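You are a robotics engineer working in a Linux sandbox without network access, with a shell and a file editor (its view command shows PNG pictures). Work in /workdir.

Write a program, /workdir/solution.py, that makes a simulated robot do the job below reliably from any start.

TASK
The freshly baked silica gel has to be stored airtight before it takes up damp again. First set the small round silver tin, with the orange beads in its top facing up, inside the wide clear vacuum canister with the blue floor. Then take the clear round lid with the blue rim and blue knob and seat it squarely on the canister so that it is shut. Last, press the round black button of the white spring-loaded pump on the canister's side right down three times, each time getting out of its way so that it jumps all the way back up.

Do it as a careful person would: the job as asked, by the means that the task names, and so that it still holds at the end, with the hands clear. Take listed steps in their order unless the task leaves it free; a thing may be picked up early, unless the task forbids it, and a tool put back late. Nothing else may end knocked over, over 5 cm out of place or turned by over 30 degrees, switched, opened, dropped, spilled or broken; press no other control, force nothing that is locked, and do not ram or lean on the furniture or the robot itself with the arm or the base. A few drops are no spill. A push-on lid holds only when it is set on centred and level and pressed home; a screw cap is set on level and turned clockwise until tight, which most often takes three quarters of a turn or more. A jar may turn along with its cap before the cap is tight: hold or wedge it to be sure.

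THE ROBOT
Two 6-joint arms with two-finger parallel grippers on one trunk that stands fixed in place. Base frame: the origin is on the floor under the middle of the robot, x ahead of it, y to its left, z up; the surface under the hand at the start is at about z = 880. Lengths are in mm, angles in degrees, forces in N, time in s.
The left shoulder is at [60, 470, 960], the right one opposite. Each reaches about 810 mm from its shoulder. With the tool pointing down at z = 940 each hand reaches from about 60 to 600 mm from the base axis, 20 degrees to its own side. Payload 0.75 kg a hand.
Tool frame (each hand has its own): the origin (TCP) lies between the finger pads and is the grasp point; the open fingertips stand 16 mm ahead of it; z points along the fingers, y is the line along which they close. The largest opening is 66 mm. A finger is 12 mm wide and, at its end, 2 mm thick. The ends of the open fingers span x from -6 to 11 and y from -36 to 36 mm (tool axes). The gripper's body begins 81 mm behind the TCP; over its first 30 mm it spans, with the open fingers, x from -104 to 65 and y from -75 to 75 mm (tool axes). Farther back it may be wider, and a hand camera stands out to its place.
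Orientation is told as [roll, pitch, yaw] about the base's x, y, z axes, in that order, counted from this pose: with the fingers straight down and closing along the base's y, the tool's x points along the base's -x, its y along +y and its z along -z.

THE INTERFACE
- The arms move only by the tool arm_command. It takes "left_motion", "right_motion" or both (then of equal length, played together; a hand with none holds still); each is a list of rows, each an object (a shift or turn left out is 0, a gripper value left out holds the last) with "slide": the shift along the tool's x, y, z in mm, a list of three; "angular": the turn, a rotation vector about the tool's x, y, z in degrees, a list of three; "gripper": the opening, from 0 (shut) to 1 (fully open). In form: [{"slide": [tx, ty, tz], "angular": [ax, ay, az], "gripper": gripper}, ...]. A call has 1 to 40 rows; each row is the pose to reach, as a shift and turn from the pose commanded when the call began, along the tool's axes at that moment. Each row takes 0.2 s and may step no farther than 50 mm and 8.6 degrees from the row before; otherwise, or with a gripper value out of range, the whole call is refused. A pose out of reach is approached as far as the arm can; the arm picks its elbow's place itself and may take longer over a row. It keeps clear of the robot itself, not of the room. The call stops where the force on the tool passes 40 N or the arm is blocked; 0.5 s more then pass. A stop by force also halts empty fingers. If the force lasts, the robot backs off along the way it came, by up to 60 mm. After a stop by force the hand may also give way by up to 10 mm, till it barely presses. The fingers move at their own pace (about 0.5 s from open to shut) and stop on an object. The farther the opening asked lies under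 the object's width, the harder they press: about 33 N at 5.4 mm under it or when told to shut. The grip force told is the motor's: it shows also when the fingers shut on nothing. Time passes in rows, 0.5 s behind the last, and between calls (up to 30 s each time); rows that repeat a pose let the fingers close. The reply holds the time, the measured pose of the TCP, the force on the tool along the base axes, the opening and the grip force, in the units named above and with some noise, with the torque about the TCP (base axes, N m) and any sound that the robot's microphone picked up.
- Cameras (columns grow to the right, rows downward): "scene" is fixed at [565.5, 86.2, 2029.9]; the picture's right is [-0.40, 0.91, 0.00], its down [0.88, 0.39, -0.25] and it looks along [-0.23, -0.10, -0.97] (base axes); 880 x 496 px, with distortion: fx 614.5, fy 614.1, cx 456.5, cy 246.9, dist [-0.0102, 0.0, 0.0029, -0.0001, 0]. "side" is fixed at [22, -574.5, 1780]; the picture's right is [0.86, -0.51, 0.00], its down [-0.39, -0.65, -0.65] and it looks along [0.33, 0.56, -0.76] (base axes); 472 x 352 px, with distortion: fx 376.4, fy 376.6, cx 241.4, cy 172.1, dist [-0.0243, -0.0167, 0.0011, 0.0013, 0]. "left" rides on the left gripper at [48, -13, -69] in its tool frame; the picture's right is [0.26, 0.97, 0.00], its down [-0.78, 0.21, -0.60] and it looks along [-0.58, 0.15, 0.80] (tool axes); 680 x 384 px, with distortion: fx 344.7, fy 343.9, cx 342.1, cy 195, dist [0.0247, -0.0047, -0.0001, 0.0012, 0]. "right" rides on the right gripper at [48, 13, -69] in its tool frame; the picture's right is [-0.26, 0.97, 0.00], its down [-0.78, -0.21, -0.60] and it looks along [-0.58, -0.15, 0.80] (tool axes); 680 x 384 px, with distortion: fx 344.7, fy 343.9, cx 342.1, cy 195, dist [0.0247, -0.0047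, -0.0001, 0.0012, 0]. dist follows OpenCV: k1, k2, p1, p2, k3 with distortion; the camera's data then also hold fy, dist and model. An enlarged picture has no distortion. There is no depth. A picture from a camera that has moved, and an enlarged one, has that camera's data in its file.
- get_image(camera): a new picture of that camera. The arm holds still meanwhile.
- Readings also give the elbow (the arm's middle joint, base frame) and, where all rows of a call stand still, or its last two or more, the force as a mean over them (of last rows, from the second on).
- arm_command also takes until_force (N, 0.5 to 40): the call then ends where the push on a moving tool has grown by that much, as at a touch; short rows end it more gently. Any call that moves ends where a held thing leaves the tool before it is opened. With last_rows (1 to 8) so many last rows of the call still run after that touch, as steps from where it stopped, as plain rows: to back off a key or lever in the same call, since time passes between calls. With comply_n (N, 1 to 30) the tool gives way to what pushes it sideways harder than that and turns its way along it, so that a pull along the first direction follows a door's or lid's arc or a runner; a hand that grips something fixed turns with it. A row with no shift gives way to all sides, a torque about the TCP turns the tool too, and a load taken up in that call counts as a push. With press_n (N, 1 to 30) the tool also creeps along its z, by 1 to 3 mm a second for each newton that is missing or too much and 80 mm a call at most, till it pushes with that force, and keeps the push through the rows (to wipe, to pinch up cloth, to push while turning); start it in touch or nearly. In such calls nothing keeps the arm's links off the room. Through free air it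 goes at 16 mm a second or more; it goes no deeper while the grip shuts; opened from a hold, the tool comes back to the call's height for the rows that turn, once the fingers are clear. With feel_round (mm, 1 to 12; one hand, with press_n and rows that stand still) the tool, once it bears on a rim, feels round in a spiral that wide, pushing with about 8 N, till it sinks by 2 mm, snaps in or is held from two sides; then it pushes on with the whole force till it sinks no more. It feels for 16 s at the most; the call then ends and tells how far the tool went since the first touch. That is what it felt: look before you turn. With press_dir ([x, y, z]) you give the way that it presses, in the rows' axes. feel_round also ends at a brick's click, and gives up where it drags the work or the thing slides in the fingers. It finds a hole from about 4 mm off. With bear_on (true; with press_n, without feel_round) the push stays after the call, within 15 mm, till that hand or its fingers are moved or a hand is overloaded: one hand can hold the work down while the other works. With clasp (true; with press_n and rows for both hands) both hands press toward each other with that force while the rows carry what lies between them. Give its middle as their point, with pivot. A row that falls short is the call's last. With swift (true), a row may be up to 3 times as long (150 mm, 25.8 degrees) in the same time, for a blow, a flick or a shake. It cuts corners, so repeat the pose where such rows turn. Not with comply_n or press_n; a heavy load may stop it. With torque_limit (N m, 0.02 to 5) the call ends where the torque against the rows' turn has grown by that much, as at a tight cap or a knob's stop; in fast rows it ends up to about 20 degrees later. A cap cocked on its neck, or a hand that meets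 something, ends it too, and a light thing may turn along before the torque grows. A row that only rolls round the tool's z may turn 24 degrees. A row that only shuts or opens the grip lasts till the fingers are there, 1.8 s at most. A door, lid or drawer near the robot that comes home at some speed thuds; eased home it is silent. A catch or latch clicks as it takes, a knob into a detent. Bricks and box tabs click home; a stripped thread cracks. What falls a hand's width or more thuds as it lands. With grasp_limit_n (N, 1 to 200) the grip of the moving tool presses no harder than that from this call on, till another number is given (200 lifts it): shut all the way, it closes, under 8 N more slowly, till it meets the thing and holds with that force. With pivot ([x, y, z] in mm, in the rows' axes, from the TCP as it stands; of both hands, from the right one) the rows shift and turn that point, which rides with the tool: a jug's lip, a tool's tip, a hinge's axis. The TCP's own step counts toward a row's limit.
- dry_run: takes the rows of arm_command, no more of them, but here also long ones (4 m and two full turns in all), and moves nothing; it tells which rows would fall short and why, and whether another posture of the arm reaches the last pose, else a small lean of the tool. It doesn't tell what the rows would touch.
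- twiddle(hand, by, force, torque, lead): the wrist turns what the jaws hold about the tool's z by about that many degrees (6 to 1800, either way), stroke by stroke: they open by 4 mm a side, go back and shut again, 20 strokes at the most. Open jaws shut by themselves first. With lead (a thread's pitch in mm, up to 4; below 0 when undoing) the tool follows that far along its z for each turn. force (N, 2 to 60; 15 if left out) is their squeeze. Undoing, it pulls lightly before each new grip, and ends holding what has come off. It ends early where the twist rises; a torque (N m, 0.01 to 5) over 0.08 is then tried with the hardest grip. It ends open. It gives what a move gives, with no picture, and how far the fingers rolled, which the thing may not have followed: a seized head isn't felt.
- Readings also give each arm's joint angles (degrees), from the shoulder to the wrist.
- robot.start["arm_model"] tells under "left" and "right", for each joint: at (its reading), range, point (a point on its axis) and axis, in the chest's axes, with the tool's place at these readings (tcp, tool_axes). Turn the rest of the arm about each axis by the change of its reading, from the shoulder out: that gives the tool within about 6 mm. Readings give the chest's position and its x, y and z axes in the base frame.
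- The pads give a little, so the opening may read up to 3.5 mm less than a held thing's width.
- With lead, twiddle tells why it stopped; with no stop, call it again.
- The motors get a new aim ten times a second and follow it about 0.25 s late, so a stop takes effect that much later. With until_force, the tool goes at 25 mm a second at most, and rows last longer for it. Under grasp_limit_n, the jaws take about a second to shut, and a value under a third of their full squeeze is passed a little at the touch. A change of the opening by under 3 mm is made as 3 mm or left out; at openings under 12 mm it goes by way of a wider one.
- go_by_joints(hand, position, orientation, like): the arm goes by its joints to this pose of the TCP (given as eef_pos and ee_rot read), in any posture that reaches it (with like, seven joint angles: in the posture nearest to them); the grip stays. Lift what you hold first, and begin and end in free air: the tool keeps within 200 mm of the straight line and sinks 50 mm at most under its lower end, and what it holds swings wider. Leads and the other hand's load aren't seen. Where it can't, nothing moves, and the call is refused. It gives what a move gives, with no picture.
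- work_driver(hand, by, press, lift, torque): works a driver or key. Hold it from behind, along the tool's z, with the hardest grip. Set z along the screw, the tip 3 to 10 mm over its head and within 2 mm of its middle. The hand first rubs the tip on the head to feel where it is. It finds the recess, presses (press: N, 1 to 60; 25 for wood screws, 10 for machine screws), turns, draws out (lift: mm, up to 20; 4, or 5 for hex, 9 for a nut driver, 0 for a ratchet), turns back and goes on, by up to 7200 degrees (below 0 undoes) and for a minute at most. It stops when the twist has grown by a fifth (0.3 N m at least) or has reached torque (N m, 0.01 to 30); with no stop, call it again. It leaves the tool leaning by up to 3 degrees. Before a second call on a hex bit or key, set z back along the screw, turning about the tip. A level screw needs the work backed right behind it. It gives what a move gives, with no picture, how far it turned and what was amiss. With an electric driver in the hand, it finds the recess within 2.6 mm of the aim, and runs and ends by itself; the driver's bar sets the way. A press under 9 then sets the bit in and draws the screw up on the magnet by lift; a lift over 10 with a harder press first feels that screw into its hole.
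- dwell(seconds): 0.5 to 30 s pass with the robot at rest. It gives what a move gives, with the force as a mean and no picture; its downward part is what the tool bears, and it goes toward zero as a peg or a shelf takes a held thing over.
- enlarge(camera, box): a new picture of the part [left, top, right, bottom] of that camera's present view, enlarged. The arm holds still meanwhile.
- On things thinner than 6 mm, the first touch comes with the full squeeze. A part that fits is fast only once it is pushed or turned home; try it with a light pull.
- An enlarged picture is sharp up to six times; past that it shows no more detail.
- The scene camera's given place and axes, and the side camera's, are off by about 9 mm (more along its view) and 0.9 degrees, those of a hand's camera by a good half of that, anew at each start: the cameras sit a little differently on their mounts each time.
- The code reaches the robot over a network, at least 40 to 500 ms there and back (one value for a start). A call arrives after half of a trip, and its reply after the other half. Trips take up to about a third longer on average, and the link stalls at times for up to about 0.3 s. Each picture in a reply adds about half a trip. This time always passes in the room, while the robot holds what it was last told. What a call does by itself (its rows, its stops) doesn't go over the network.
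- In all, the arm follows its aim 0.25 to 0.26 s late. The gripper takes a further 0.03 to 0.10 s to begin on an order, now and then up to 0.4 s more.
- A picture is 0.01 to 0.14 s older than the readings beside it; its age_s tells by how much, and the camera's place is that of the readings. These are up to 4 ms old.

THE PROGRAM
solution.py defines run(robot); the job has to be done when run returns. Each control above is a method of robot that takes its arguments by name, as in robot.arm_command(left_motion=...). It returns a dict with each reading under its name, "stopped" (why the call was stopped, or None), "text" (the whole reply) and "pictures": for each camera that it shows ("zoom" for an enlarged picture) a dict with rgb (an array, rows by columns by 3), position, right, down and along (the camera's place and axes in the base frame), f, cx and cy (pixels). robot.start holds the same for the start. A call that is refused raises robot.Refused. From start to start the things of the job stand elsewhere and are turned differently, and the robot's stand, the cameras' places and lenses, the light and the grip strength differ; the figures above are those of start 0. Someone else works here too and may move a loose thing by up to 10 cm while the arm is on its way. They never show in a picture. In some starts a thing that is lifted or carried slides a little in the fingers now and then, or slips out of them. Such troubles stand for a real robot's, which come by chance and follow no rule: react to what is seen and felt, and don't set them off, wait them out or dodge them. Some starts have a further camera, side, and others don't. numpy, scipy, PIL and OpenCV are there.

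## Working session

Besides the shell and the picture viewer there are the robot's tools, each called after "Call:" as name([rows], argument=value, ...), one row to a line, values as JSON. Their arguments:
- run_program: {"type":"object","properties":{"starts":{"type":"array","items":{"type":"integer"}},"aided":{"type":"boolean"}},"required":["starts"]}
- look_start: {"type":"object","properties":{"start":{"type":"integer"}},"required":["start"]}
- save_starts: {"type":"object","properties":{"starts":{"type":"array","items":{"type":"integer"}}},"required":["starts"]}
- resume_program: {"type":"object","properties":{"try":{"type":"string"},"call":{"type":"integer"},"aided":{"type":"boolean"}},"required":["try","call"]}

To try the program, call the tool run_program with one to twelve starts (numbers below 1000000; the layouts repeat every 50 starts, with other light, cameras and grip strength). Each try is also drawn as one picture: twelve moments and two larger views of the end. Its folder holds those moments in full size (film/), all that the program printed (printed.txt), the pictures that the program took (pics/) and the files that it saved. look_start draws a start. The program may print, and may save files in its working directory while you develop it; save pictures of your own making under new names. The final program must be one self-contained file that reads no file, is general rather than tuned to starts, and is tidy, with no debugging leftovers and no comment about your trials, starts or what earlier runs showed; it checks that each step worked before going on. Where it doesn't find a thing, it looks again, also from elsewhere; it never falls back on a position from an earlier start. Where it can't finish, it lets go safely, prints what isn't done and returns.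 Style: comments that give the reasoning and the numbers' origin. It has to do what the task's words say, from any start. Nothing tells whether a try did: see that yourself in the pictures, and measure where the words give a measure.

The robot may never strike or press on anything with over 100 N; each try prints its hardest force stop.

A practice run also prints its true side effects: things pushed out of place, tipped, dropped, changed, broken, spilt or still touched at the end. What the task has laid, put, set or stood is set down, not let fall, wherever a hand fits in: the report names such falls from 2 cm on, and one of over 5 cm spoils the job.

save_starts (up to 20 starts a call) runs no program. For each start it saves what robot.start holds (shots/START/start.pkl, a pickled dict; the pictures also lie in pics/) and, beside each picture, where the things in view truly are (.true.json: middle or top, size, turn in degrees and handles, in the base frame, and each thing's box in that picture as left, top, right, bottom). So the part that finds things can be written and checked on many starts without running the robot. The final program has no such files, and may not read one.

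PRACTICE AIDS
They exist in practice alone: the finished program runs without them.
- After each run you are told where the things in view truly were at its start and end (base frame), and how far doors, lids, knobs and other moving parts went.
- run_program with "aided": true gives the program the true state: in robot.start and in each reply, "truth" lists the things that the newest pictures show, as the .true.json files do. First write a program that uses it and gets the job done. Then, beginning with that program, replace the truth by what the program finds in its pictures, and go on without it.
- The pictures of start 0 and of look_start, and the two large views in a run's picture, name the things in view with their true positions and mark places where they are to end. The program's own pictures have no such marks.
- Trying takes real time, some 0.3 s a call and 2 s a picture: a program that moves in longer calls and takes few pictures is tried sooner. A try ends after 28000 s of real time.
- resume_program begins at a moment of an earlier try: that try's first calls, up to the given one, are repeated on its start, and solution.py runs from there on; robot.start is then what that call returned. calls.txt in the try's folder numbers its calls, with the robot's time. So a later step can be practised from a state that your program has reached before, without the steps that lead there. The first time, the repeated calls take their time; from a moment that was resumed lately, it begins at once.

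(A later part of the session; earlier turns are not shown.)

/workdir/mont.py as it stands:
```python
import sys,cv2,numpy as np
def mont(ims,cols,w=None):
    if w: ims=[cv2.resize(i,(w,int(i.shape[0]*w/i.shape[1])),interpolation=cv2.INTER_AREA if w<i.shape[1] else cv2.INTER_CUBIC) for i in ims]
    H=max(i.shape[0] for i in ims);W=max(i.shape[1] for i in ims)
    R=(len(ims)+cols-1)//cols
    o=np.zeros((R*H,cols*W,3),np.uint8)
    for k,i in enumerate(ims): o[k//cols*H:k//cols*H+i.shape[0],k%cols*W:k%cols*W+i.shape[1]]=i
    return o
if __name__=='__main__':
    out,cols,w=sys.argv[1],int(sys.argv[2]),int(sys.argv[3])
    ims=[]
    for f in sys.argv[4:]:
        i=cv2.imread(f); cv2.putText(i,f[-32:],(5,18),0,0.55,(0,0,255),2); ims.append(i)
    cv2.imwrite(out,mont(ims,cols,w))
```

Call:
run_program(starts=[0,1,21,23,24,25,26,27,29,31,32,14], aided=true)

```text
start 0: the program ran to its end; ended at 158 s after 121 calls; force stops 0; side effects: none; picture: runs/028_start0/film.png
truly, at the start (base frame, mm): silica gel tin middle [356.0, -266.0, 891.0], turned 155.0 degrees; vacuum canister inside top [490.0, 60.0, 886.0], turned 0.0 degrees; canister lid middle [450.0, 350.0, 898.0], turned 90.0 degrees; vacuum canister middle [490.0, 37.0, 922.0], turned 0.0 degrees; vacuum pump middle [440.0, -90.0, 1014.0], slid to -0.0 (shut 0.0, open 45.0); glue dauber middle [610.0, -480.0, 928.0], turned -90.0 degrees; filament spool middle [710.0, -499.0, 1169.0], turned -180.0 degrees; spiral vase middle [620.0, -350.0, 940.0], turned -43.0 degrees; star knob middle [618.0, 502.0, 897.0], turned 68.0 degrees; star knob middle [620.0, 441.0, 897.0], turned 36.0 degrees; star knob middle [619.0, 377.0, 897.0], turned 31.0 degrees; glue tin middle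 [610.0, -570.0, 885.0], turned 90.0 degrees; parts tray middle [650.0, 440.0, 889.0], turned -90.0 degrees; plate sponge middle [605.0, 670.0, 894.0]
truly, at the end (base frame, mm): silica gel tin middle [521.0, 85.0, 897.0], turned 163.0 degrees; vacuum canister inside top [492.0, 60.0, 886.0], turned 0.0 degrees; canister lid middle [492.0, 60.0, 984.0], turned 64.0 degrees; vacuum canister middle [491.0, 37.0, 922.0], turned 0.0 degrees; vacuum pump middle [440.0, -90.0, 1014.0], slid to -0.0 (shut 0.0, open 45.0); glue dauber middle [610.0, -480.0, 928.0], turned -90.0 degrees; filament spool middle [710.0, -499.0, 1169.0], turned -180.0 degrees; spiral vase middle [620.0, -350.0, 940.0], turned -43.0 degrees; glue tin middle [610.0, -570.0, 885.0], turned 90.0 degrees; star knob middle [618.0, 502.0, 897.0], turned 68.0 degrees; star knob middle [620.0, 441.0, 897.0], turned 36.0 degrees; star knob middle [619.0, 377.0, 897.0], turned 31.0 degrees
truly, parts that move: vacuum pump slides from 0 (shut) to 45 (open) mm: -0 at the start, -0 to 45 on the way, -0 at the end; air valve slides from 0 (shut) to 2 (open) mm: -0 at the start, -0 to -0 on the way, -0 at the end; assembly bench drawer three slides from 0 (shut) to 380 (open) mm: 0 at the start, 0 to 0 on the way, 0 at the end; assembly bench drawer two slides from 0 (shut) to 380 (open) mm: 0 at the start, 0 to 0 on the way, 0 at the end; printer twenty-one power switch turns from -9 (shut) to 9 (open) degrees: 9 at the start, 9 to 9 on the way, 9 at the end

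start 1: the program ran to its end; ended at 147 s after 117 calls; force stops 0; side effects: none; picture: runs/028_start1/film.png
truly, at the start (base frame, mm): silica gel tin middle [504.0, -288.0, 891.0], turned 51.0 degrees; vacuum canister inside top [490.0, 10.0, 886.0], turned 0.0 degrees; canister lid middle [450.0, 300.0, 898.0], turned 90.0 degrees; vacuum canister middle [490.0, -13.0, 922.0], turned 0.0 degrees; vacuum pump middle [440.0, -140.0, 1014.0], slid to -0.0 (shut 0.0, open 45.0); air valve middle [545.0, -140.0, 922.0], slid to -0.0 (shut 0.0, open 2.0); star knob middle [618.0, 452.0, 897.0], turned 68.0 degrees; star knob middle [620.0, 391.0, 897.0], turned 36.0 degrees; plate sponge middle [605.0, 620.0, 894.0]; star knob middle [619.0, 327.0, 897.0], turned 31.0 degrees
truly, at the end (base frame, mm): silica gel tin middle [514.0, 60.0, 897.0], turned 75.0 degrees; vacuum canister inside top [491.0, 9.0, 886.0], turned 0.0 degrees; canister lid middle [491.0, 9.0, 984.0], turned 72.0 degrees; vacuum canister middle [491.0, -14.0, 922.0], turned 0.0 degrees; vacuum pump middle [441.0, -141.0, 1014.0], slid to -0.0 (shut 0.0, open 45.0); glue dauber middle [610.0, -530.0, 928.0], turned -90.0 degrees; spiral vase middle [620.0, -400.0, 940.0], turned -43.0 degrees; filament spool middle [710.0, -549.0, 1169.0], turned -180.0 degrees; star knob middle [618.0, 452.0, 897.0], turned 68.0 degrees; glue tin middle [610.0, -620.0, 885.0], turned 90.0 degrees; star knob middle [620.0, 391.0, 897.0], turned 36.0 degrees
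truly, parts that move: vacuum pump slides from 0 (shut) to 45 (open) mm: -0 at the start, -0 to 45 on the way, -0 at the end; air valve slides from 0 (shut) to 2 (open) mm: -0 at the start, -0 to -0 on the way, -0 at the end; assembly bench drawer three slides from 0 (shut) to 380 (open) mm: 0 at the start, 0 to 0 on the way, 0 at the end; printer twenty-one power switch turns from -9 (shut) to 9 (open) degrees: 9 at the start, 9 to 9 on the way, 9 at the end

start 21: the program ran to its end; ended at 203 s after 140 calls; force stops 2, the hardest at 40 N; side effects: none; picture: runs/028_start21/film.png
truly, at the start (base frame, mm): silica gel tin middle [425.0, -185.0, 891.0], turned 77.0 degrees; vacuum canister inside top [490.0, 60.0, 886.0], turned 0.0 degrees; canister lid middle [450.0, 350.0, 898.0], turned 90.0 degrees; vacuum canister middle [490.0, 37.0, 922.0], turned 0.0 degrees; vacuum pump middle [440.0, -90.0, 1014.0], slid to -0.0 (shut 0.0, open 45.0); glue dauber middle [610.0, -480.0, 928.0], turned -90.0 degrees; filament spool middle [710.0, -499.0, 1169.0], turned -180.0 degrees; spiral vase middle [620.0, -350.0, 940.0], turned -43.0 degrees; glue tin middle [610.0, -570.0, 885.0], turned 90.0 degrees
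truly, at the end (base frame, mm): silica gel tin middle [526.0, 92.0, 897.0], turned 65.0 degrees; vacuum canister inside top [490.0, 61.0, 886.0], turned -1.0 degrees; canister lid middle [490.0, 61.0, 984.0], turned 61.0 degrees; vacuum canister middle [490.0, 38.0, 922.0], turned -1.0 degrees; vacuum pump middle [439.0, -88.0, 1014.0], slid to -0.0 (shut 0.0, open 45.0); glue dauber middle [610.0, -480.0, 928.0], turned -90.0 degrees; spiral vase middle [620.0, -350.0, 940.0], turned -43.0 degrees; filament spool middle [710.0, -499.0, 1169.0], turned -180.0 degrees; glue tin middle [610.0, -570.0, 885.0], turned 90.0 degrees; star knob middle [618.0, 502.0, 897.0], turned 68.0 degrees; star knob middle [620.0, 441.0, 897.0], turned 36.0 degrees; star knob middle [619.0, 377.0, 897.0], turned 31.0 degrees
truly, parts that move: vacuum pump slides from 0 (shut) to 45 (open) mm: -0 at the start, -0 to 45 on the way, -0 at the end; air valve slides from 0 (shut) to 2 (open) mm: -0 at the start, -0 to -0 on the way, -0 at the end; assembly bench drawer three slides from 0 (shut) to 380 (open) mm: 0 at the start, 0 to 0 on the way, 0 at the end; assembly bench drawer two slides from 0 (shut) to 380 (open) mm: 0 at the start, 0 to 0 on the way, 0 at the end; printer twenty-one power switch turns from -9 (shut) to 9 (open) degrees: 9 at the start, 9 to 9 on the way, 9 at the end
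what the right hand held has slipped out; looking again
the right hand was stopped on its way; looking again

start 23: the program ran to its end; ended at 180 s after 119 calls; force stops 1, the hardest at 40 N; side effects: none; picture: runs/028_start23/film.png
truly, at the start (base frame, mm): silica gel tin middle [488.0, -356.0, 891.0], turned -96.0 degrees; vacuum canister inside top [490.0, 10.0, 886.0], turned 0.0 degrees; canister lid middle [450.0, 300.0, 898.0], turned 90.0 degrees; vacuum canister middle [490.0, -13.0, 922.0], turned 0.0 degrees; vacuum pump middle [440.0, -140.0, 1014.0], slid to -0.0 (shut 0.0, open 45.0); air valve middle [545.0, -140.0, 922.0], slid to -0.0 (shut 0.0, open 2.0); star knob middle [618.0, 452.0, 897.0], turned 68.0 degrees; star knob middle [620.0, 391.0, 897.0], turned 36.0 degrees; plate sponge middle [605.0, 620.0, 894.0]; printed gear middle [623.0, -158.0, 893.0], turned 162.0 degrees; star knob middle [619.0, 327.0, 897.0], turned 31.0 degrees; printed gear middle [623.0, -220.0, 893.0], turned 75.0 degrees; printed gear middle [623.0, -282.0, 893.0], turned -35.0 degrees
truly, at the end (base frame, mm): silica gel tin middle [513.0, 40.0, 897.0], turned -64.0 degrees; vacuum canister inside top [494.0, 7.0, 886.0], turned 0.0 degrees; canister lid middle [494.0, 7.0, 984.0], turned 67.0 degrees; vacuum canister middle [494.0, -16.0, 922.0], turned 0.0 degrees; vacuum pump middle [444.0, -143.0, 1014.0], slid to -0.0 (shut 0.0, open 45.0); glue dauber middle [610.0, -530.0, 928.0], turned -90.0 degrees; spiral vase middle [620.0, -400.0, 940.0], turned -43.0 degrees; filament spool middle [710.0, -549.0, 1169.0], turned -180.0 degrees; star knob middle [618.0, 452.0, 897.0], turned 68.0 degrees; star knob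 middle [620.0, 391.0, 897.0], turned 36.0 degrees
truly, parts that move: vacuum pump slides from 0 (shut) to 45 (open) mm: -0 at the start, -0 to 45 on the way, -0 at the end; air valve slides from 0 (shut) to 2 (open) mm: -0 at the start, -0 to -0 on the way, -0 at the end; assembly bench drawer three slides from 0 (shut) to 380 (open) mm: 0 at the start, 0 to 0 on the way, 0 at the end; printer twenty-one power switch turns from -9 (shut) to 9 (open) degrees: 9 at the start, 9 to 9 on the way, 9 at the end

start 24: the program ran to its end; ended at 786 s after 657 calls; force stops 7, the hardest at 43 N; side effects: none; picture: runs/028_start24/film.png
truly, at the start (base frame, mm): silica gel tin middle [447.0, -229.0, 891.0], turned 119.0 degrees; vacuum canister inside top [490.0, 60.0, 886.0], turned 0.0 degrees; canister lid middle [450.0, 350.0, 898.0], turned 90.0 degrees; vacuum canister middle [490.0, 37.0, 922.0], turned 0.0 degrees; vacuum pump middle [440.0, -90.0, 1014.0], slid to -0.0 (shut 0.0, open 45.0); air valve middle [545.0, -90.0, 922.0], slid to -0.0 (shut 0.0, open 2.0); star knob middle [618.0, 502.0, 897.0], turned 68.0 degrees; star knob middle [620.0, 441.0, 897.0], turned 36.0 degrees; star knob middle [619.0, 377.0, 897.0], turned 31.0 degrees; parts tray middle [650.0, 440.0, 889.0], turned -90.0 degrees
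truly, at the end (base frame, mm): silica gel tin middle [527.0, 78.0, 897.0], turned 134.0 degrees; vacuum canister inside top [495.0, 47.0, 886.0], turned -2.0 degrees; canister lid middle [495.0, 47.0, 984.0], turned 61.0 degrees; vacuum canister middle [494.0, 24.0, 922.0], turned -2.0 degrees; vacuum pump middle [440.0, -102.0, 1014.0], slid to -0.0 (shut 0.0, open 45.0); glue dauber middle [610.0, -480.0, 928.0], turned -90.0 degrees; filament spool middle [710.0, -499.0, 1169.0], turned -180.0 degrees; star knob middle [618.0, 502.0, 897.0], turned 68.0 degrees; star knob middle [620.0, 441.0, 897.0], turned 36.0 degrees; spiral vase middle [620.0, -350.0, 940.0], turned -43.0 degrees; star knob middle [619.0, 377.0, 897.0], turned 31.0 degrees; glue tin middle [610.0, -570.0, 885.0], turned 90.0 degrees
truly, parts that move: vacuum pump slides from 0 (shut) to 45 (open) mm: -0 at the start, -0 to -0 on the way, -0 at the end; air valve slides from 0 (shut) to 2 (open) mm: -0 at the start, -0 to -0 on the way, -0 at the end; assembly bench drawer three slides from 0 (shut) to 380 (open) mm: 0 at the start, 0 to 0 on the way, 0 at the end; printer twenty-one power switch turns from -9 (shut) to 9 (open) degrees: 9 at the start, 9 to 9 on the way, 9 at the end
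Not done: shut the lid, press the pump three times

start 25: the program ran to its end; ended at 173 s after 114 calls; force stops 0; side effects: none; picture: runs/028_start25/film.png
truly, at the start (base frame, mm): silica gel tin middle [438.0, -249.0, 891.0], turned 134.0 degrees; vacuum canister inside top [540.0, 10.0, 886.0], turned 0.0 degrees; canister lid middle [500.0, 300.0, 898.0], turned 90.0 degrees; vacuum canister middle [540.0, -13.0, 922.0], turned 0.0 degrees; vacuum pump middle [490.0, -140.0, 1014.0], slid to -0.0 (shut 0.0, open 45.0); air valve middle [595.0, -140.0, 922.0], slid to -0.0 (shut 0.0, open 2.0)
truly, at the end (base frame, mm): silica gel tin middle [438.0, -249.0, 891.0], turned 134.0 degrees; vacuum canister inside top [540.0, 10.0, 886.0], turned 0.0 degrees; canister lid middle [500.0, 300.0, 898.0], turned 90.0 degrees; vacuum canister middle [540.0, -13.0, 922.0], turned 0.0 degrees; vacuum pump middle [490.0, -140.0, 1014.0], slid to -0.0 (shut 0.0, open 45.0); glue dauber middle [660.0, -530.0, 928.0], turned -90.0 degrees
truly, parts that move: vacuum pump slides from 0 (shut) to 45 (open) mm: -0 at the start, -0 to -0 on the way, -0 at the end; air valve slides from 0 (shut) to 2 (open) mm: -0 at the start, -0 to -0 on the way, -0 at the end; assembly bench drawer three slides from 0 (shut) to 380 (open) mm: 0 at the start, 0 to 0 on the way, 0 at the end
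the tin isn't where it was; looking again
the tin isn't where it was; looking again
the tin isn't where it was; looking again
the tin isn't where it was; looking again
the tin isn't where it was; looking again
the tin isn't where it was; looking again
the tin isn't where it was; looking again
the tin isn't where it was; looking again
the tin isn't where it was; looking again
the tin isn't where it was; looking again
the tin isn't where it was; looking again
the tin isn't where it was; looking again
Not done: put the tin into the canister, shut the lid, press the pump three times

start 26: the program ran to its end; ended at 139 s after 120 calls; force stops 1, the hardest at 40 N; side effects: none; picture: runs/028_start26/film.png
truly, at the start (base frame, mm): silica gel tin middle [552.0, -279.0, 891.0], turned 168.0 degrees; vacuum canister inside top [540.0, -40.0, 886.0], turned 0.0 degrees; canister lid middle [500.0, 250.0, 898.0], turned 90.0 degrees; vacuum canister middle [540.0, -63.0, 922.0], turned 0.0 degrees; vacuum pump middle [490.0, -190.0, 1014.0], slid to -0.0 (shut 0.0, open 45.0); air valve middle [595.0, -190.0, 922.0], slid to -0.0 (shut 0.0, open 2.0)
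truly, at the end (base frame, mm): silica gel tin middle [573.0, -11.0, 897.0], turned 174.0 degrees; vacuum canister inside top [543.0, -41.0, 886.0], turned 0.0 degrees; canister lid middle [543.0, -41.0, 984.0], turned 70.0 degrees; vacuum canister middle [543.0, -64.0, 922.0], turned 0.0 degrees; vacuum pump middle [493.0, -191.0, 1014.0], slid to -0.0 (shut 0.0, open 45.0); spiral vase middle [670.0, -450.0, 940.0], turned -43.0 degrees; glue dauber middle [660.0, -580.0, 928.0], turned -90.0 degrees
truly, parts that move: vacuum pump slides from 0 (shut) to 45 (open) mm: -0 at the start, -0 to 45 on the way, -0 at the end; air valve slides from 0 (shut) to 2 (open) mm: -0 at the start, -0 to -0 on the way, -0 at the end; assembly bench drawer three slides from 0 (shut) to 380 (open) mm: 0 at the start, 0 to 0 on the way, 0 at the end; assembly bench drawer two slides from 0 (shut) to 380 (open) mm: 0 at the start, 0 to 0 on the way, 0 at the end; printer twenty-one power switch turns from -9 (shut) to 9 (open) degrees: 9 at the start, 9 to 9 on the way, 9 at the end

start 27: the program ran to its end; ended at 174 s after 132 calls; force stops 0; side effects: none; picture: runs/028_start27/film.png
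truly, at the start (base frame, mm): silica gel tin middle [388.0, -302.0, 891.0], turned -157.0 degrees; vacuum canister inside top [490.0, 10.0, 886.0], turned 0.0 degrees; canister lid middle [450.0, 300.0, 898.0], turned 90.0 degrees; vacuum canister middle [490.0, -13.0, 922.0], turned 0.0 degrees; vacuum pump middle [440.0, -140.0, 1014.0], slid to -0.0 (shut 0.0, open 45.0); air valve middle [545.0, -140.0, 922.0], slid to -0.0 (shut 0.0, open 2.0); printed gear middle [623.0, -158.0, 893.0], turned 162.0 degrees; printed gear middle [623.0, -220.0, 893.0], turned 75.0 degrees; printed gear middle [623.0, -282.0, 893.0], turned -35.0 degrees
truly, at the end (base frame, mm): silica gel tin middle [509.0, 48.0, 897.0], turned -122.0 degrees; vacuum canister inside top [491.0, 9.0, 886.0], turned 0.0 degrees; canister lid middle [491.0, 9.0, 984.0], turned 73.0 degrees; vacuum canister middle [491.0, -14.0, 922.0], turned 0.0 degrees; vacuum pump middle [441.0, -141.0, 1014.0], slid to -0.0 (shut 0.0, open 45.0); glue dauber middle [610.0, -530.0, 928.0], turned -90.0 degrees; spiral vase middle [620.0, -400.0, 940.0], turned -43.0 degrees; filament spool middle [710.0, -549.0, 1169.0], turned -180.0 degrees; star knob middle [618.0, 452.0, 897.0], turned 68.0 degrees; glue tin middle [610.0, -620.0, 885.0], turned 90.0 degrees; star knob middle [620.0, 391.0, 897.0], turned 36.0 degrees; plate sponge middle [605.0, 620.0, 894.0]
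truly, parts that move: vacuum pump slides from 0 (shut) to 45 (open) mm: -0 at the start, -0 to 45 on the way, -0 at the end; air valve slides from 0 (shut) to 2 (open) mm: -0 at the start, -0 to -0 on the way, -0 at the end; assembly bench drawer three slides from 0 (shut) to 380 (open) mm: 0 at the start, 0 to 0 on the way, 0 at the end; assembly bench drawer two slides from 0 (shut) to 380 (open) mm: 0 at the start, 0 to 0 on the way, 0 at the end; printer twenty-one power switch turns from -9 (shut) to 9 (open) degrees: 9 at the start, 9 to 9 on the way, 9 at the end
the tin isn't where it was; looking again

start 29: the program ran to its end; ended at 181 s after 139 calls; force stops 1, the hardest at 40 N; side effects: none; picture: runs/028_start29/film.png
truly, at the start (base frame, mm): silica gel tin middle [364.0, -295.0, 891.0], turned 167.0 degrees; vacuum canister inside top [490.0, 10.0, 886.0], turned 0.0 degrees; canister lid middle [450.0, 300.0, 898.0], turned 90.0 degrees; vacuum canister middle [490.0, -13.0, 922.0], turned 0.0 degrees; vacuum pump middle [440.0, -140.0, 1014.0], slid to -0.0 (shut 0.0, open 45.0); air valve middle [545.0, -140.0, 922.0], slid to -0.0 (shut 0.0, open 2.0); star knob middle [618.0, 452.0, 897.0], turned 68.0 degrees; star knob middle [620.0, 391.0, 897.0], turned 36.0 degrees; plate sponge middle [605.0, 620.0, 894.0]; star knob middle [619.0, 327.0, 897.0], turned 31.0 degrees
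truly, at the end (base frame, mm): silica gel tin middle [521.0, 43.0, 897.0], turned -170.0 degrees; vacuum canister inside top [491.0, 8.0, 886.0], turned -1.0 degrees; canister lid middle [491.0, 8.0, 984.0], turned 67.0 degrees; vacuum canister middle [491.0, -15.0, 922.0], turned -1.0 degrees; vacuum pump middle [439.0, -142.0, 1014.0], slid to -0.0 (shut 0.0, open 45.0); glue dauber middle [610.0, -530.0, 928.0], turned -90.0 degrees; spiral vase middle [620.0, -400.0, 940.0], turned -43.0 degrees; filament spool middle [710.0, -549.0, 1169.0], turned -180.0 degrees; star knob middle [618.0, 452.0, 897.0], turned 68.0 degrees; star knob middle [620.0, 391.0, 897.0], turned 36.0 degrees; plate sponge middle [605.0, 620.0, 894.0]
truly, parts that move: vacuum pump slides from 0 (shut) to 45 (open) mm: -0 at the start, -0 to 45 on the way, -0 at the end; air valve slides from 0 (shut) to 2 (open) mm: -0 at the start, -0 to -0 on the way, -0 at the end; assembly bench drawer three slides from 0 (shut) to 380 (open) mm: 0 at the start, 0 to 0 on the way, 0 at the end; assembly bench drawer two slides from 0 (shut) to 380 (open) mm: 0 at the start, 0 to 0 on the way, 0 at the end; printer twenty-one power switch turns from -9 (shut) to 9 (open) degrees: 9 at the start, 9 to 9 on the way, 9 at the end
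what the left hand held has slipped out; looking again

start 31: the program ran to its end; ended at 188 s after 141 calls; force stops 1, the hardest at 40 N; side effects: none; picture: runs/028_start31/film.png
truly, at the start (base frame, mm): silica gel tin middle [522.0, -276.0, 891.0], turned -128.0 degrees; vacuum canister inside top [540.0, -40.0, 886.0], turned 0.0 degrees; canister lid middle [500.0, 250.0, 898.0], turned 90.0 degrees; vacuum canister middle [540.0, -63.0, 922.0], turned 0.0 degrees; vacuum pump middle [490.0, -190.0, 1014.0], slid to -0.0 (shut 0.0, open 45.0); air valve middle [595.0, -190.0, 922.0], slid to -0.0 (shut 0.0, open 2.0)
truly, at the end (base frame, mm): silica gel tin middle [580.0, -17.0, 897.0], turned -125.0 degrees; vacuum canister inside top [542.0, -42.0, 886.0], turned 0.0 degrees; canister lid middle [542.0, -42.0, 984.0], turned 67.0 degrees; vacuum canister middle [542.0, -65.0, 922.0], turned 0.0 degrees; vacuum pump middle [492.0, -192.0, 1014.0], slid to -0.0 (shut 0.0, open 45.0); spiral vase middle [670.0, -450.0, 940.0], turned -43.0 degrees; glue dauber middle [660.0, -580.0, 928.0], turned -90.0 degrees
truly, parts that move: vacuum pump slides from 0 (shut) to 45 (open) mm: -0 at the start, -0 to 45 on the way, -0 at the end; air valve slides from 0 (shut) to 2 (open) mm: -0 at the start, -0 to -0 on the way, -0 at the end; assembly bench drawer three slides from 0 (shut) to 380 (open) mm: 0 at the start, 0 to 0 on the way, 0 at the end; assembly bench drawer two slides from 0 (shut) to 380 (open) mm: 0 at the start, 0 to 0 on the way, 0 at the end; printer twenty-one power switch turns from -9 (shut) to 9 (open) degrees: 9 at the start, 9 to 9 on the way, 9 at the end
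what the left hand held has slipped out; looking again

start 32: the program ran to its end; ended at 144 s after 118 calls; force stops 0; side effects: none; picture: runs/028_start32/film.png
truly, at the start (base frame, mm): silica gel tin middle [469.0, -254.0, 891.0], turned 119.0 degrees; vacuum canister inside top [420.0, 50.0, 886.0], turned -10.0 degrees; canister lid middle [450.0, 350.0, 898.0], turned 90.0 degrees; vacuum canister middle [416.0, 27.0, 922.0], turned -10.0 degrees; vacuum pump middle [346.0, -90.0, 1014.0], slid to -0.0 (shut 0.0, open 45.0); glue dauber middle [610.0, -480.0, 928.0], turned -90.0 degrees; air valve middle [449.0, -107.0, 922.0], slid to -0.0 (shut 0.0, open 2.0); filament spool middle [710.0, -499.0, 1169.0], turned -180.0 degrees; spiral vase middle [620.0, -350.0, 940.0], turned -43.0 degrees; glue tin middle [610.0, -570.0, 885.0], turned 90.0 degrees
truly, at the end (base frame, mm): silica gel tin middle [433.0, 74.0, 897.0], turned 121.0 degrees; vacuum canister inside top [425.0, 52.0, 886.0], turned -10.0 degrees; canister lid middle [425.0, 52.0, 984.0], turned 57.0 degrees; vacuum canister middle [421.0, 29.0, 922.0], turned -10.0 degrees; vacuum pump middle [351.0, -88.0, 1014.0], slid to -0.0 (shut 0.0, open 45.0); glue dauber middle [610.0, -480.0, 928.0], turned -90.0 degrees; filament spool middle [710.0, -499.0, 1169.0], turned -180.0 degrees; spiral vase middle [620.0, -350.0, 940.0], turned -43.0 degrees; star knob middle [618.0, 502.0, 897.0], turned 68.0 degrees; star knob middle [620.0, 441.0, 897.0], turned 36.0 degrees; glue tin middle [610.0, -570.0, 885.0], turned 90.0 degrees; star knob middle [619.0, 377.0, 897.0], turned 31.0 degrees
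truly, parts that move: vacuum pump slides from 0 (shut) to 45 (open) mm: -0 at the start, -0 to 45 on the way, -0 at the end; air valve slides from 0 (shut) to 2 (open) mm: -0 at the start, -0 to -0 on the way, -0 at the end; assembly bench drawer three slides from 0 (shut) to 380 (open) mm: 0 at the start, 0 to 0 on the way, 0 at the end; assembly bench drawer two slides from 0 (shut) to 380 (open) mm: 0 at the start, 0 to 0 on the way, 0 at the end; printer twenty-one power switch turns from -9 (shut) to 9 (open) degrees: 9 at the start, 9 to 9 on the way, 9 at the end

start 14: the program ran to its end; ended at 188 s after 167 calls; force stops 0; side effects: none; picture: runs/028_start14/film.png
truly, at the start (base frame, mm): silica gel tin middle [430.0, -318.0, 891.0], turned 6.0 degrees; vacuum canister inside top [540.0, 10.0, 886.0], turned 0.0 degrees; canister lid middle [500.0, 300.0, 898.0], turned 90.0 degrees; vacuum canister middle [540.0, -13.0, 922.0], turned 0.0 degrees; vacuum pump middle [490.0, -140.0, 1014.0], slid to -0.0 (shut 0.0, open 45.0); air valve middle [595.0, -140.0, 922.0], slid to -0.0 (shut 0.0, open 2.0)
truly, at the end (base frame, mm): silica gel tin middle [587.0, 40.0, 897.0], turned 23.0 degrees; vacuum canister inside top [543.0, 10.0, 886.0], turned 0.0 degrees; canister lid middle [543.0, 10.0, 984.0], turned 60.0 degrees; vacuum canister middle [543.0, -13.0, 922.0], turned 0.0 degrees; vacuum pump middle [493.0, -140.0, 1014.0], slid to -0.0 (shut 0.0, open 45.0); glue dauber middle [660.0, -530.0, 928.0], turned -90.0 degrees
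truly, parts that move: vacuum pump slides from 0 (shut) to 45 (open) mm: -0 at the start, -0 to 45 on the way, -0 at the end; air valve slides from 0 (shut) to 2 (open) mm: -0 at the start, -0 to -0 on the way, -0 at the end; assembly bench drawer three slides from 0 (shut) to 380 (open) mm: 0 at the start, 0 to 0 on the way, 0 at the end; assembly bench drawer two slides from 0 (shut) to 380 (open) mm: 0 at the start, 0 to 0 on the way, 0 at the end; printer twenty-one power switch turns from -9 (shut) to 9 (open) degrees: 9 at the start, 9 to 9 on the way, 9 at the end
the lid isn't where it was; looking again
what the left hand held has slipped out; looking again
what the left hand held has slipped out; looking again
```

```bash
cd /workdir && cut -c1-190 runs/028_start25/log.txt | sed -n 1,45p; echo; grep -nE "TROUBLE|END|stroke|miss|HEARD|stopped|way in|shift|off seat" runs/028_start24/log.txt | cut -c1-190 | head -70
```

```text
===== store_tin
  r [ 290 -475 1160] err [ 0.  -4.2 -1.1] [ 1.   0.4 -0. ] sag [0 0 0] F [12  0 12] w 66.0  
sighting [ 588. -136.  880.] 0.98632145
  fit1 pump S [535.2  15.6 878.9] [ 0.    0.   -0.27] [1. 1.] true [540.0, 10.0, 886.0]
  fit2 plate S [535.   15.3 881.9] [-0.18  0.31 -0.14] [0.55 1.   1.  ] true [540.0, 10.0, 886.0]
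  fit3 can S [535.   15.4 880.7] [-0.05  0.32 -0.27] [0.88 0.55 1.   1.  ] true [540.0, 10.0, 886.0]
  r [ 411 -111 1125] err [ 2.2  5.5 -3.6] [-1.6  0.1  0. ] sag [0 4 1] F [-16 -18 -14] w 66.0  
right mount [-1.6  3.6 -1.5 -0.2 -0.1 -0.2] 0.92
  fit4 can H [560.3  -5.6 876.7] [-3.2 -2.9 -3. ] [0.68 0.63 0.86 0.17] true [540.0, 10.0, 886.0]
bare 0 86
shift [ 7.7 -0.7 -0.7] level [542.7  14.7 875.9]
sighting [ 437.5 -248.   880. ] 1.0
right swing 0.0 tilt 35 merit 20.0
  r [ 358 -295 1085] err [-3.5 -2.5  0.7] [ 0.8 -0.   0.1] sag [-2 -1  5] F [10  6  6] w 66.0  
  r [ 358 -295 1008] err [0.3 0.3 3.3] [ 0.1  0.1 -0.1] sag [1 1 4] F [-1  1  8] w 66.0  
  fit5 tin H [ 443.1 -251.2  879.5] [-3.6 -2.6 -0. ] [1. 0.] true [438.0, -249.0, 891.0] 0
  r [ 386 -278  956] err [ 0.7  1.  -0.1] [-0.3  0.   0.1] sag [1 1 1] F [2 0 8] w 66.0  
  fit6 tin H [ 443.1 -252.   878.6] [-3.7 -2.6 -0. ] [0.04 0.08] true [438.0, -249.0, 891.0] 0
TROUBLE the tin isn't where it was
  r [ 387 -277 1085] err [-1.5  0.7 -0.8] [ 0.1 -0.3  0.1] sag [0 0 1] F [ 2  1 -9] w 66.0  
  r [ 290 -475 1160] err [ 4.6 -1.9  0.6] [ 0.9  0.1 -0.3] sag [ 2 -1  2] F [ -9   2 -13] w 66.0  
sighting [ 598.5 -136.   880. ] 0.9794135
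  fit7 pump S [542.9  14.9 878.2] [-0.    0.   -0.27] [1. 1.] true [540.0, 10.0, 886.0]
  fit8 plate S [542.7  14.6 881.1] [-0.17  0.32 -0.15] [0.55 1.   1.  ] true [540.0, 10.0, 886.0]
  fit9 can S [542.7  14.7 880. ] [-0.06  0.35 -0.28] [0.88 0.53 1.   1.  ] true [540.0, 10.0, 886.0]
sighting [ 437.5 -248.   880. ] 1.0
right swing 0.0 tilt 35 merit 20.0
  r [ 358 -295 1085] err [-3.7  0.8 -1.6] [-0.6 -0.  -0.2] sag [-3  1  1] F [ 0 -2  7] w 66.0  
  r [ 358 -295 1008] err [-2.3  0.2  2.1] [-0.2  0.1 -0.1] sag [1 0 3] F [1 1 7] w 66.0  
  fit10 tin H [ 443.2 -251.1  879.7] [-3.7 -2.7 -0. ] [1. 0.] true [438.0, -249.0, 891.0] 0
  r [ 386 -278  957] err [ 1.8  0.4 -3.2] [0.1 0.1 0.2] sag [3 0 0] F [ 0 -1  4] w 66.0  
  fit11 tin H [ 444.  -253.1  878.7] [-3.8 -2.6 -0. ] [0.03 0.1 ] true [438.0, -249.0, 891.0] 0
TROUBLE the tin isn't where it was
  r [ 388 -277 1085] err [0.7 0.1 0.7] [-0.3 -0.1  0.2] sag [1 0 4] F [ 1  2 -9] w 66.0  
  r [ 290 -475 1160] err [ 1.5 -1.9  1.3] [ 0.8 -0.3  0. ] sag [1 0 3] F [ -8   1 -11] w 66.0  
sighting [ 598.5 -136.   880. ] 0.97994196
  fit12 pump S [542.9  14.9 878.1] [-0.    0.   -0.27] [1. 1.] true [540.0, 10.0, 886.0]
  fit13 plate S [542.7  14.6 881.2] [-0.17  0.33 -0.16] [0.55 1.   1.  ] true [540.0, 10.0, 886.0]
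  fit14 can S [542.7  14.7 880. ] [-0.06  0.33 -0.28] [0.88 0.53 1.   1.  ] true [540.0, 10.0, 886.0]
sighting [ 437.5 -248.   880. ] 1.0
right swing 0.0 tilt 35 merit 20.0
  r [ 358 -295 1085] err [-4.7 -0.1  0.3] [-0.6  0.1  0. ] sag [-1  1  2] F [ 1 -1  8] w 66.0  
  r [ 358 -295 1008] err [ 4.   1.9 -0. ] [-0.1 -0.  -0.3] sag [4 2 1] F [0 0 7] w 66.0  
  fit15 tin H [ 442.4 -250.8  879.3] [-3.6 -2.6 -0. ] [1. 0.] true [438.0, -249.0, 891.0] 0
  r [ 386 -277  956] err [-0.9  0.7 -0.5] [0.  0.1 0.2] sag [0 0 1] F [1 0 8] w 66.0  

11:shift [10.5 -7.1 13.6] level [487.1  63.  880.5]
28:way in 41 -10 [32 32  0] 21.96
59:off seat [-34.8 291.9 -70.4]
82:miss [3.  0.1 4.7]
88:miss [ 1.6 -1.9  4.8]
90:  l [488  61 984] err [ 1.7  0.9 14.3] [-0.7 -1.5 -0.1] sag [-2  0 17] F [ 7 -6 16] w 38.9  HEARD snap
99:off seat [ 2.2  0.6 10.7]
110:  l [ 489   64 1085] err [ 2.4 -1.8 -3.1] [0.1 0.2 0.1] sag [ 1 -2 14] F [-21  20 -16] w 38.6  HEARD pop
120:miss [ 3.7 -1.7  3.5]
126:miss [2.7 0.  4.8]
132:miss [-0.2 -0.6  4.8]
144:miss [ 1.3 -2.7  4.8]
150:miss [2.9 0.1 4.8]
156:miss [ 2.8 -0.2  4.6]
162:miss [ 0.7 -1.6  4.5]
171:  l [473  67 913] err [11.9 -6.4 77.5] [-6.8 -7.4 -0.4] sag [-1 -2 16] F [ 6 -8  4] w 38.6 stopped in row 2 (left hand): the force on the tool passed its limit a 
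177:miss [ 3.1 -4.   4.7]
183:miss [ 3.3 -0.1  5.8]
185:  l [487  63 962] err [ 3.1 -2.1 28.4] [-2.9 -2.7  0.4] sag [ 1 -2  8] F [-14  13   8] w 38.6  HEARD snap
194:off seat [ 2.2  0.7 10.6]
205:  l [ 490   60 1085] err [ 0.1 -1.7 -3.1] [ 0.2  0.2 -0. ] sag [-1 -1  5] F [-21  22 -15] w 38.6  HEARD pop
215:miss [ 0.7 -2.8  4.9]
221:miss [ 1.2 -2.   5. ]
227:miss [ 2.9 -0.1  5. ]
233:miss [ 2.7 -0.1  5.1]
234:  l [488  60 972] err [ 1.  -0.6 20. ] [-1.3 -1.8 -0.1] sag [-1 -1  8] F [ 5 -3 18] w 38.9  HEARD snap
243:off seat [ 2.2  0.5 10.7]
254:  l [ 490   59 1085] err [ 0.2  0.8 -4.6] [ 0.1  0.1 -0. ] sag [ 0 -2  4] F [-21  20 -16] w 38.6  HEARD pop
264:miss [3.4 0.3 3.8]
270:miss [ 1.1 -1.8  4.5]
276:miss [ 2.7 -0.1  6. ]
282:miss [ 2.9 -0.1  5.9]
285:  l [485  61 957] err [ 2.7 -2.4 34.9] [-2.4 -3.5 -0.7] sag [ 0 -1  9] F [-14  11  11] w 38.6  HEARD snap
294:off seat [ 2.2  0.6 10.8]
305:  l [ 488   61 1085] err [-0.2 -2.3 -1.5] [0.3 0.1 0.4] sag [ 1 -3  7] F [-21  20 -17] w 38.6  HEARD pop
315:miss [2.6 0.  5. ]
321:miss [ 2.6 -2.6  4.7]
327:miss [ 2.8 -0.2  5.2]
333:miss [ 1.3 -2.3  4.6]
342:  l [474  64 912] err [10.5 -7.  74.2] [-6.1 -6.5  0.2] sag [-1 -2 10] F [ 2 -2  1] w 37.2 stopped in row 2 (left hand): the force on the tool passed its limit a 
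348:miss [ 2.7 -3.9  4.5]
354:miss [2.9 0.1 6.6]
360:miss [2.7 0.1 6.2]
362:  l [480  60 973] err [ 1.2 -0.6 13.4] [-1.1 -1.5 -0.2] sag [ 0 -2  6] F [ 8 -6 17] w 37.2  HEARD snap
371:off seat [ 2.2  0.6 10.6]
382:  l [ 488   62 1085] err [ 2.1 -4.3 -2.9] [ 0.3  0.4 -0.1] sag [ 1 -2  4] F [-20  21 -15] w 38.6  HEARD pop
392:miss [ 2.3 -2.3  4.9]
398:miss [ 0.2 -1.4  4.8]
411:miss [ 2.2 -2.8  5. ]
417:miss [ 2.7 -0.4  5.7]
423:miss [ 1.8 -2.8  4.8]
429:miss [ 2.2 -3.   3.9]
436:  l [474  62 931] err [14.2 -2.9 61. ] [-5.  -6.3 -0.2] sag [ 0 -1  9] F [ 5 -6  3] w 38.9 stopped in row 2 (left hand): the force on the tool passed its limit a 
442:miss [ 3.  -0.4  4.5]
445:  l [486  62 959] err [ 4.8 -3.5 33.7] [-2.5 -3.3 -0.7] sag [ 1 -3  9] F [ 0  1 16] w 38.9  HEARD snap
454:off seat [ 2.1  0.6 10.6]
465:  l [ 491   58 1085] err [ 2.7 -0.7 -3.7] [-0.2  0.3 -0. ] sag [ 1 -3  4] F [-22  20 -16] w 38.6  HEARD pop
475:miss [ 2.6 -0.2  5.7]
481:miss [ 1.2 -2.7  4.6]
487:miss [ 2.8 -0.1  7.2]
493:miss [ 2.  -2.6  4.7]
507:miss [ 2.8 -0.3  4.4]
513:miss [ 2.7 -0.3  4.6]
519:miss [ 1.5 -1.2  5.6]
525:miss [-0.2 -1.3  4.5]
541:miss [ 1.6 -3.4  4.6]
547:miss [ 4.4 -3.2  5. ]
553:miss [ 3.2 -0.1  4.6]
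556:  l [488  55 956] err [ 4.2 -2.3 35.6] [-3.  -3.1  0.4] sag [ 0 -3 10] F [-14  14  12] w 38.6  HEARD snap
565:off seat [ 2.1  0.6 10.4]
```

```bash
cd /workdir && python3 mont.py v/a.png 2 680 runs/028_start25/fit_005_tin.jpg runs/028_start25/fit_006_tin.jpg runs/028_start24/fit_002_plate.jpg runs/028_start24/fit_003_can.jpg; sed -n 1,14p runs/028_start24/log.txt | cut -c1-170;  sed -n 50,100p runs/028_start24/log.txt | cut -c1-170
```

```text
===== store_tin
  r [ 290 -475 1160] err [-0.4  0.1 -2.6] [ 0.9  0.6 -0.2] sag [0 0 0] F [10  1  9] w 66.0  
sighting [535.5 -80.  880. ] 0.996349
  fit1 pump S [478.2  70.4 865.1] [0.   0.   0.63] [1. 1.] true [490.0, 60.0, 886.0]
  fit2 plate S [476.7  70.1 867.8] [-0.35  0.52  0.92] [0.52 1.   1.  ] true [490.0, 60.0, 886.0]
  fit3 can S [476.6  70.  866.4] [-0.3  0.4  1. ] [0.49 0.55 1.   1.  ] true [490.0, 60.0, 886.0]
  r [ 367  -73 1125] err [ 1.5  2.2 -1.9] [-1.3 -0.2  0.1] sag [0 0 3] F [-14 -20 -15] w 66.0  
right mount [ 6.9 -4.1 -7.8  0.2  0.   0.1] 0.89
  fit4 can H [478.8  72.9 882.2] [1.2 0.5 3.5] [0.65 0.55 0.97 0.46] true [490.0, 60.0, 886.0]
bare 0 86
shift [10.5 -7.1 13.6] level [487.1  63.  880.5]
sighting [ 444.5 -230.5  880. ] 1.0
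right swing 0.0 tilt 35 merit 20.0
  r [ 367 -279 1085] err [ 0.3 -2.8  3.3] [0.5 0.3 0.1] sag [-1 -2  4] F [10  8  5] w 66.0  
sighting [546. -87. 880.] 0.96579343
  fit12 pump S [488.6  63.3 878. ] [0.   0.   0.67] [1. 1.] true [490.0, 60.0, 886.0]
  fit13 plate S [487.3  63.  881.6] [-0.34  0.52  0.91] [0.53 1.   1.  ] true [490.0, 60.0, 886.0]
  fit14 can S [487.1  62.9 880.3] [-0.3  0.4  1. ] [0.43 0.58 1.   1.  ] true [490.0, 60.0, 886.0]
sighting [518.  95. 880.] 1.0
===== seat_lid
  fit15 pump S [487.5  62.9 880.3] [-0.32  0.43  0.88] [1. 1.] true [490.0, 60.0, 886.0]
sighting [444.5 357.5 880. ] 1.0
  fit16 lid S [448.3 354.4 893.6] [ 0.31  0.87 -0.  ] [0.94 1.   0.75] true [450.0, 350.0, 898.0] 0
off seat [-34.8 291.9 -70.4]
lid tilt 33
  l [ 352  383 1085] err [-1.9  0.3 -0.8] [0.4 0.2 0.1] sag [0 0 0] F [12 -2  8] w 66.0  
  l [ 352  383 1044] err [-0.3 -0.3 -0.9] [-0.1  0.2  0. ] sag [2 0 1] F [2 1 8] w 66.0  
left mount [ 7.3 -0.7 -9.9 -0.3  0.5 -0.3] 0.92
  fit17 lid H [448.5 357.8 875.1] [ 3.9 -0.  -0.2] [0.5  0.57 0.89] true [450.0, 350.0, 898.0] 0
  l [404 365 965] err [ 0.8 -0.7 -1.2] [ 0.1  0.3 -0.3] sag [2 0 2] F [2 1 9] w 66.0  
  fit18 lid H [449.1 353.4 876.3] [ 4.3 -0.2 -0.2] [0.38 0.51 0.92] true [450.0, 350.0, 898.0] 0
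  l [423 357 936] err [-0.1  1.8 -1.8] [ 0.2 -0.   0.2] sag [1 1 3] F [-12   5   1] w 66.0  
  fit19 lid H [449.  351.8 877.3] [ 4.3 -0.1 -0.2] [0.26 0.42 0.83] true [450.0, 350.0, 898.0] 0
  l [447 350 912] err [ 0.5  0.6 -1.5] [ 0.2 -0.1 -0.1] sag [ 1 -1  5] F [-12   4   2] w 66.0  
  fit20 lid H [449.1 351.4 878. ] [ 4.1 -0.3 -0.2] [0.18 0.2  0.39] true [450.0, 350.0, 898.0] 0
  l [447 350 912] err [ 2.4  1.1 -0.9] [-0.1 -0.3  0.1] sag [ 1 -2  6] F [-9  4  2] w 38.6  
  l [ 450  351 1085] err [ 3.  -2.2 -1.4] [-0.3  0.4  0.4] sag [ 1 -2  6] F [ -1   0 -14] w 38.6  
  l [ 497   88 1081] err [-1.8  0.5 -9.1] [ 1.3  0.2 -0.4] sag [-2  1  8] F [-12  10  -8] w 38.6  
bare 0 86
  l [ 496   84 1036] err [ 0.5 -0.2  0.7] [-0.1 -0.2  0. ] sag [ 0  0 17] F [ 4 -2  6] w 38.6  
bare 0 86
  l [ 490   65 1008] err [-0.7  1.8  0.5] [-0.2 -0.2  0.1] sag [-1  0 16] F [ 5 -4  8] w 38.6  
  l [490  65 982] err [ 1.1 -2.2 17. ] [-0.5 -2.  -1. ] sag [ 0 -1 15] F [ 4 -4 16] w 38.9  
bare 0 86
  fit21 pump S [487.6  63.4 880.3] [-0.32  0.43  0.84] [1. 1.] true [490.0, 60.0, 886.0]
  fit22 lid S [491.3  64.  970. ] [ 0.04  0.4  -0.1 ] [0.32 0.53] true [491.0, 60.0, 985.0] 1
miss [3.  0.1 4.7]
  l [ 488   62 1011] err [ 0.5 -1.2 -3.9] [ 0.2 -0.  -0. ] sag [ 0 -1 15] F [-16  16  -9] w 38.9  
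  l [488  62 985] err [ 2.1 -2.7 12.5] [-0.2 -1.3 -1.1] sag [-1  0 19] F [  6 -10  14] w 38.9  
bare 0 86
  fit23 pump S [487.6  63.4 880.3] [-0.32  0.43  0.83] [1. 1.] true [490.0, 60.0, 886.0]
  fit24 lid S [489.9  61.9 970.1] [ 0.11  0.54 -0.62] [0.28 0.63] true [490.0, 58.0, 983.0] 0
miss [ 1.6 -1.9  4.8]
  l [ 488   61 1010] err [1.2 0.  2.5] [ 0.2 -0.  -0.3] sag [-1  0 19] F [ -3   2 -12] w 38.9  
  l [488  61 984] err [ 1.7  0.9 14.3] [-0.7 -1.5 -0.1] sag [-2  0 17] F [ 7 -6 16] w 38.9  HEARD snap
  l [490  62 998] err [-0.3 -0.1 -0.2] [-0.  -0.3 -0.1] sag [-2  0 17] F [ 11 -12  10] w 38.9  
  l [490  62 998] err [-1.6 -1.2 -0.6] [-0.4  0.3  0.1] sag [-2  0 17] F [ 2 -3  2] w 66.0  
  l [ 463   85 1037] err [-1.6 -3.4  7. ] [-0.7 -0.5 -0. ] sag [-2  0 17] F [ 14 -14   2] w 66.0  
  l [ 461   82 1085] err [-0.5 -0.2 -2.1] [ 0.1  0.2 -0.1] sag [ 0  3 10] F [-16  14 -10] w 66.0  
  l [ 290  475 1160] err [-0.5  3.5 10.3] [-1.6 -0.6  0.4] sag [ 0  3 12] F [ -1  -2 -11] w 66.0  
  fit25 pump S [487.1  63.3 880.3] [-0.32  0.43  0.75] [1. 1.] true [490.0, 60.0, 886.0]
sighting [490.   63.5 880. ] 0.8661089
  fit26 lid S [490.1  64.5 976. ] [ 0.39  0.12 -0.  ] [0.88 1.   0.56] true [490.0, 60.0, 984.0] 0
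off seat [ 2.2  0.6 10.7]
lid tilt 33
```

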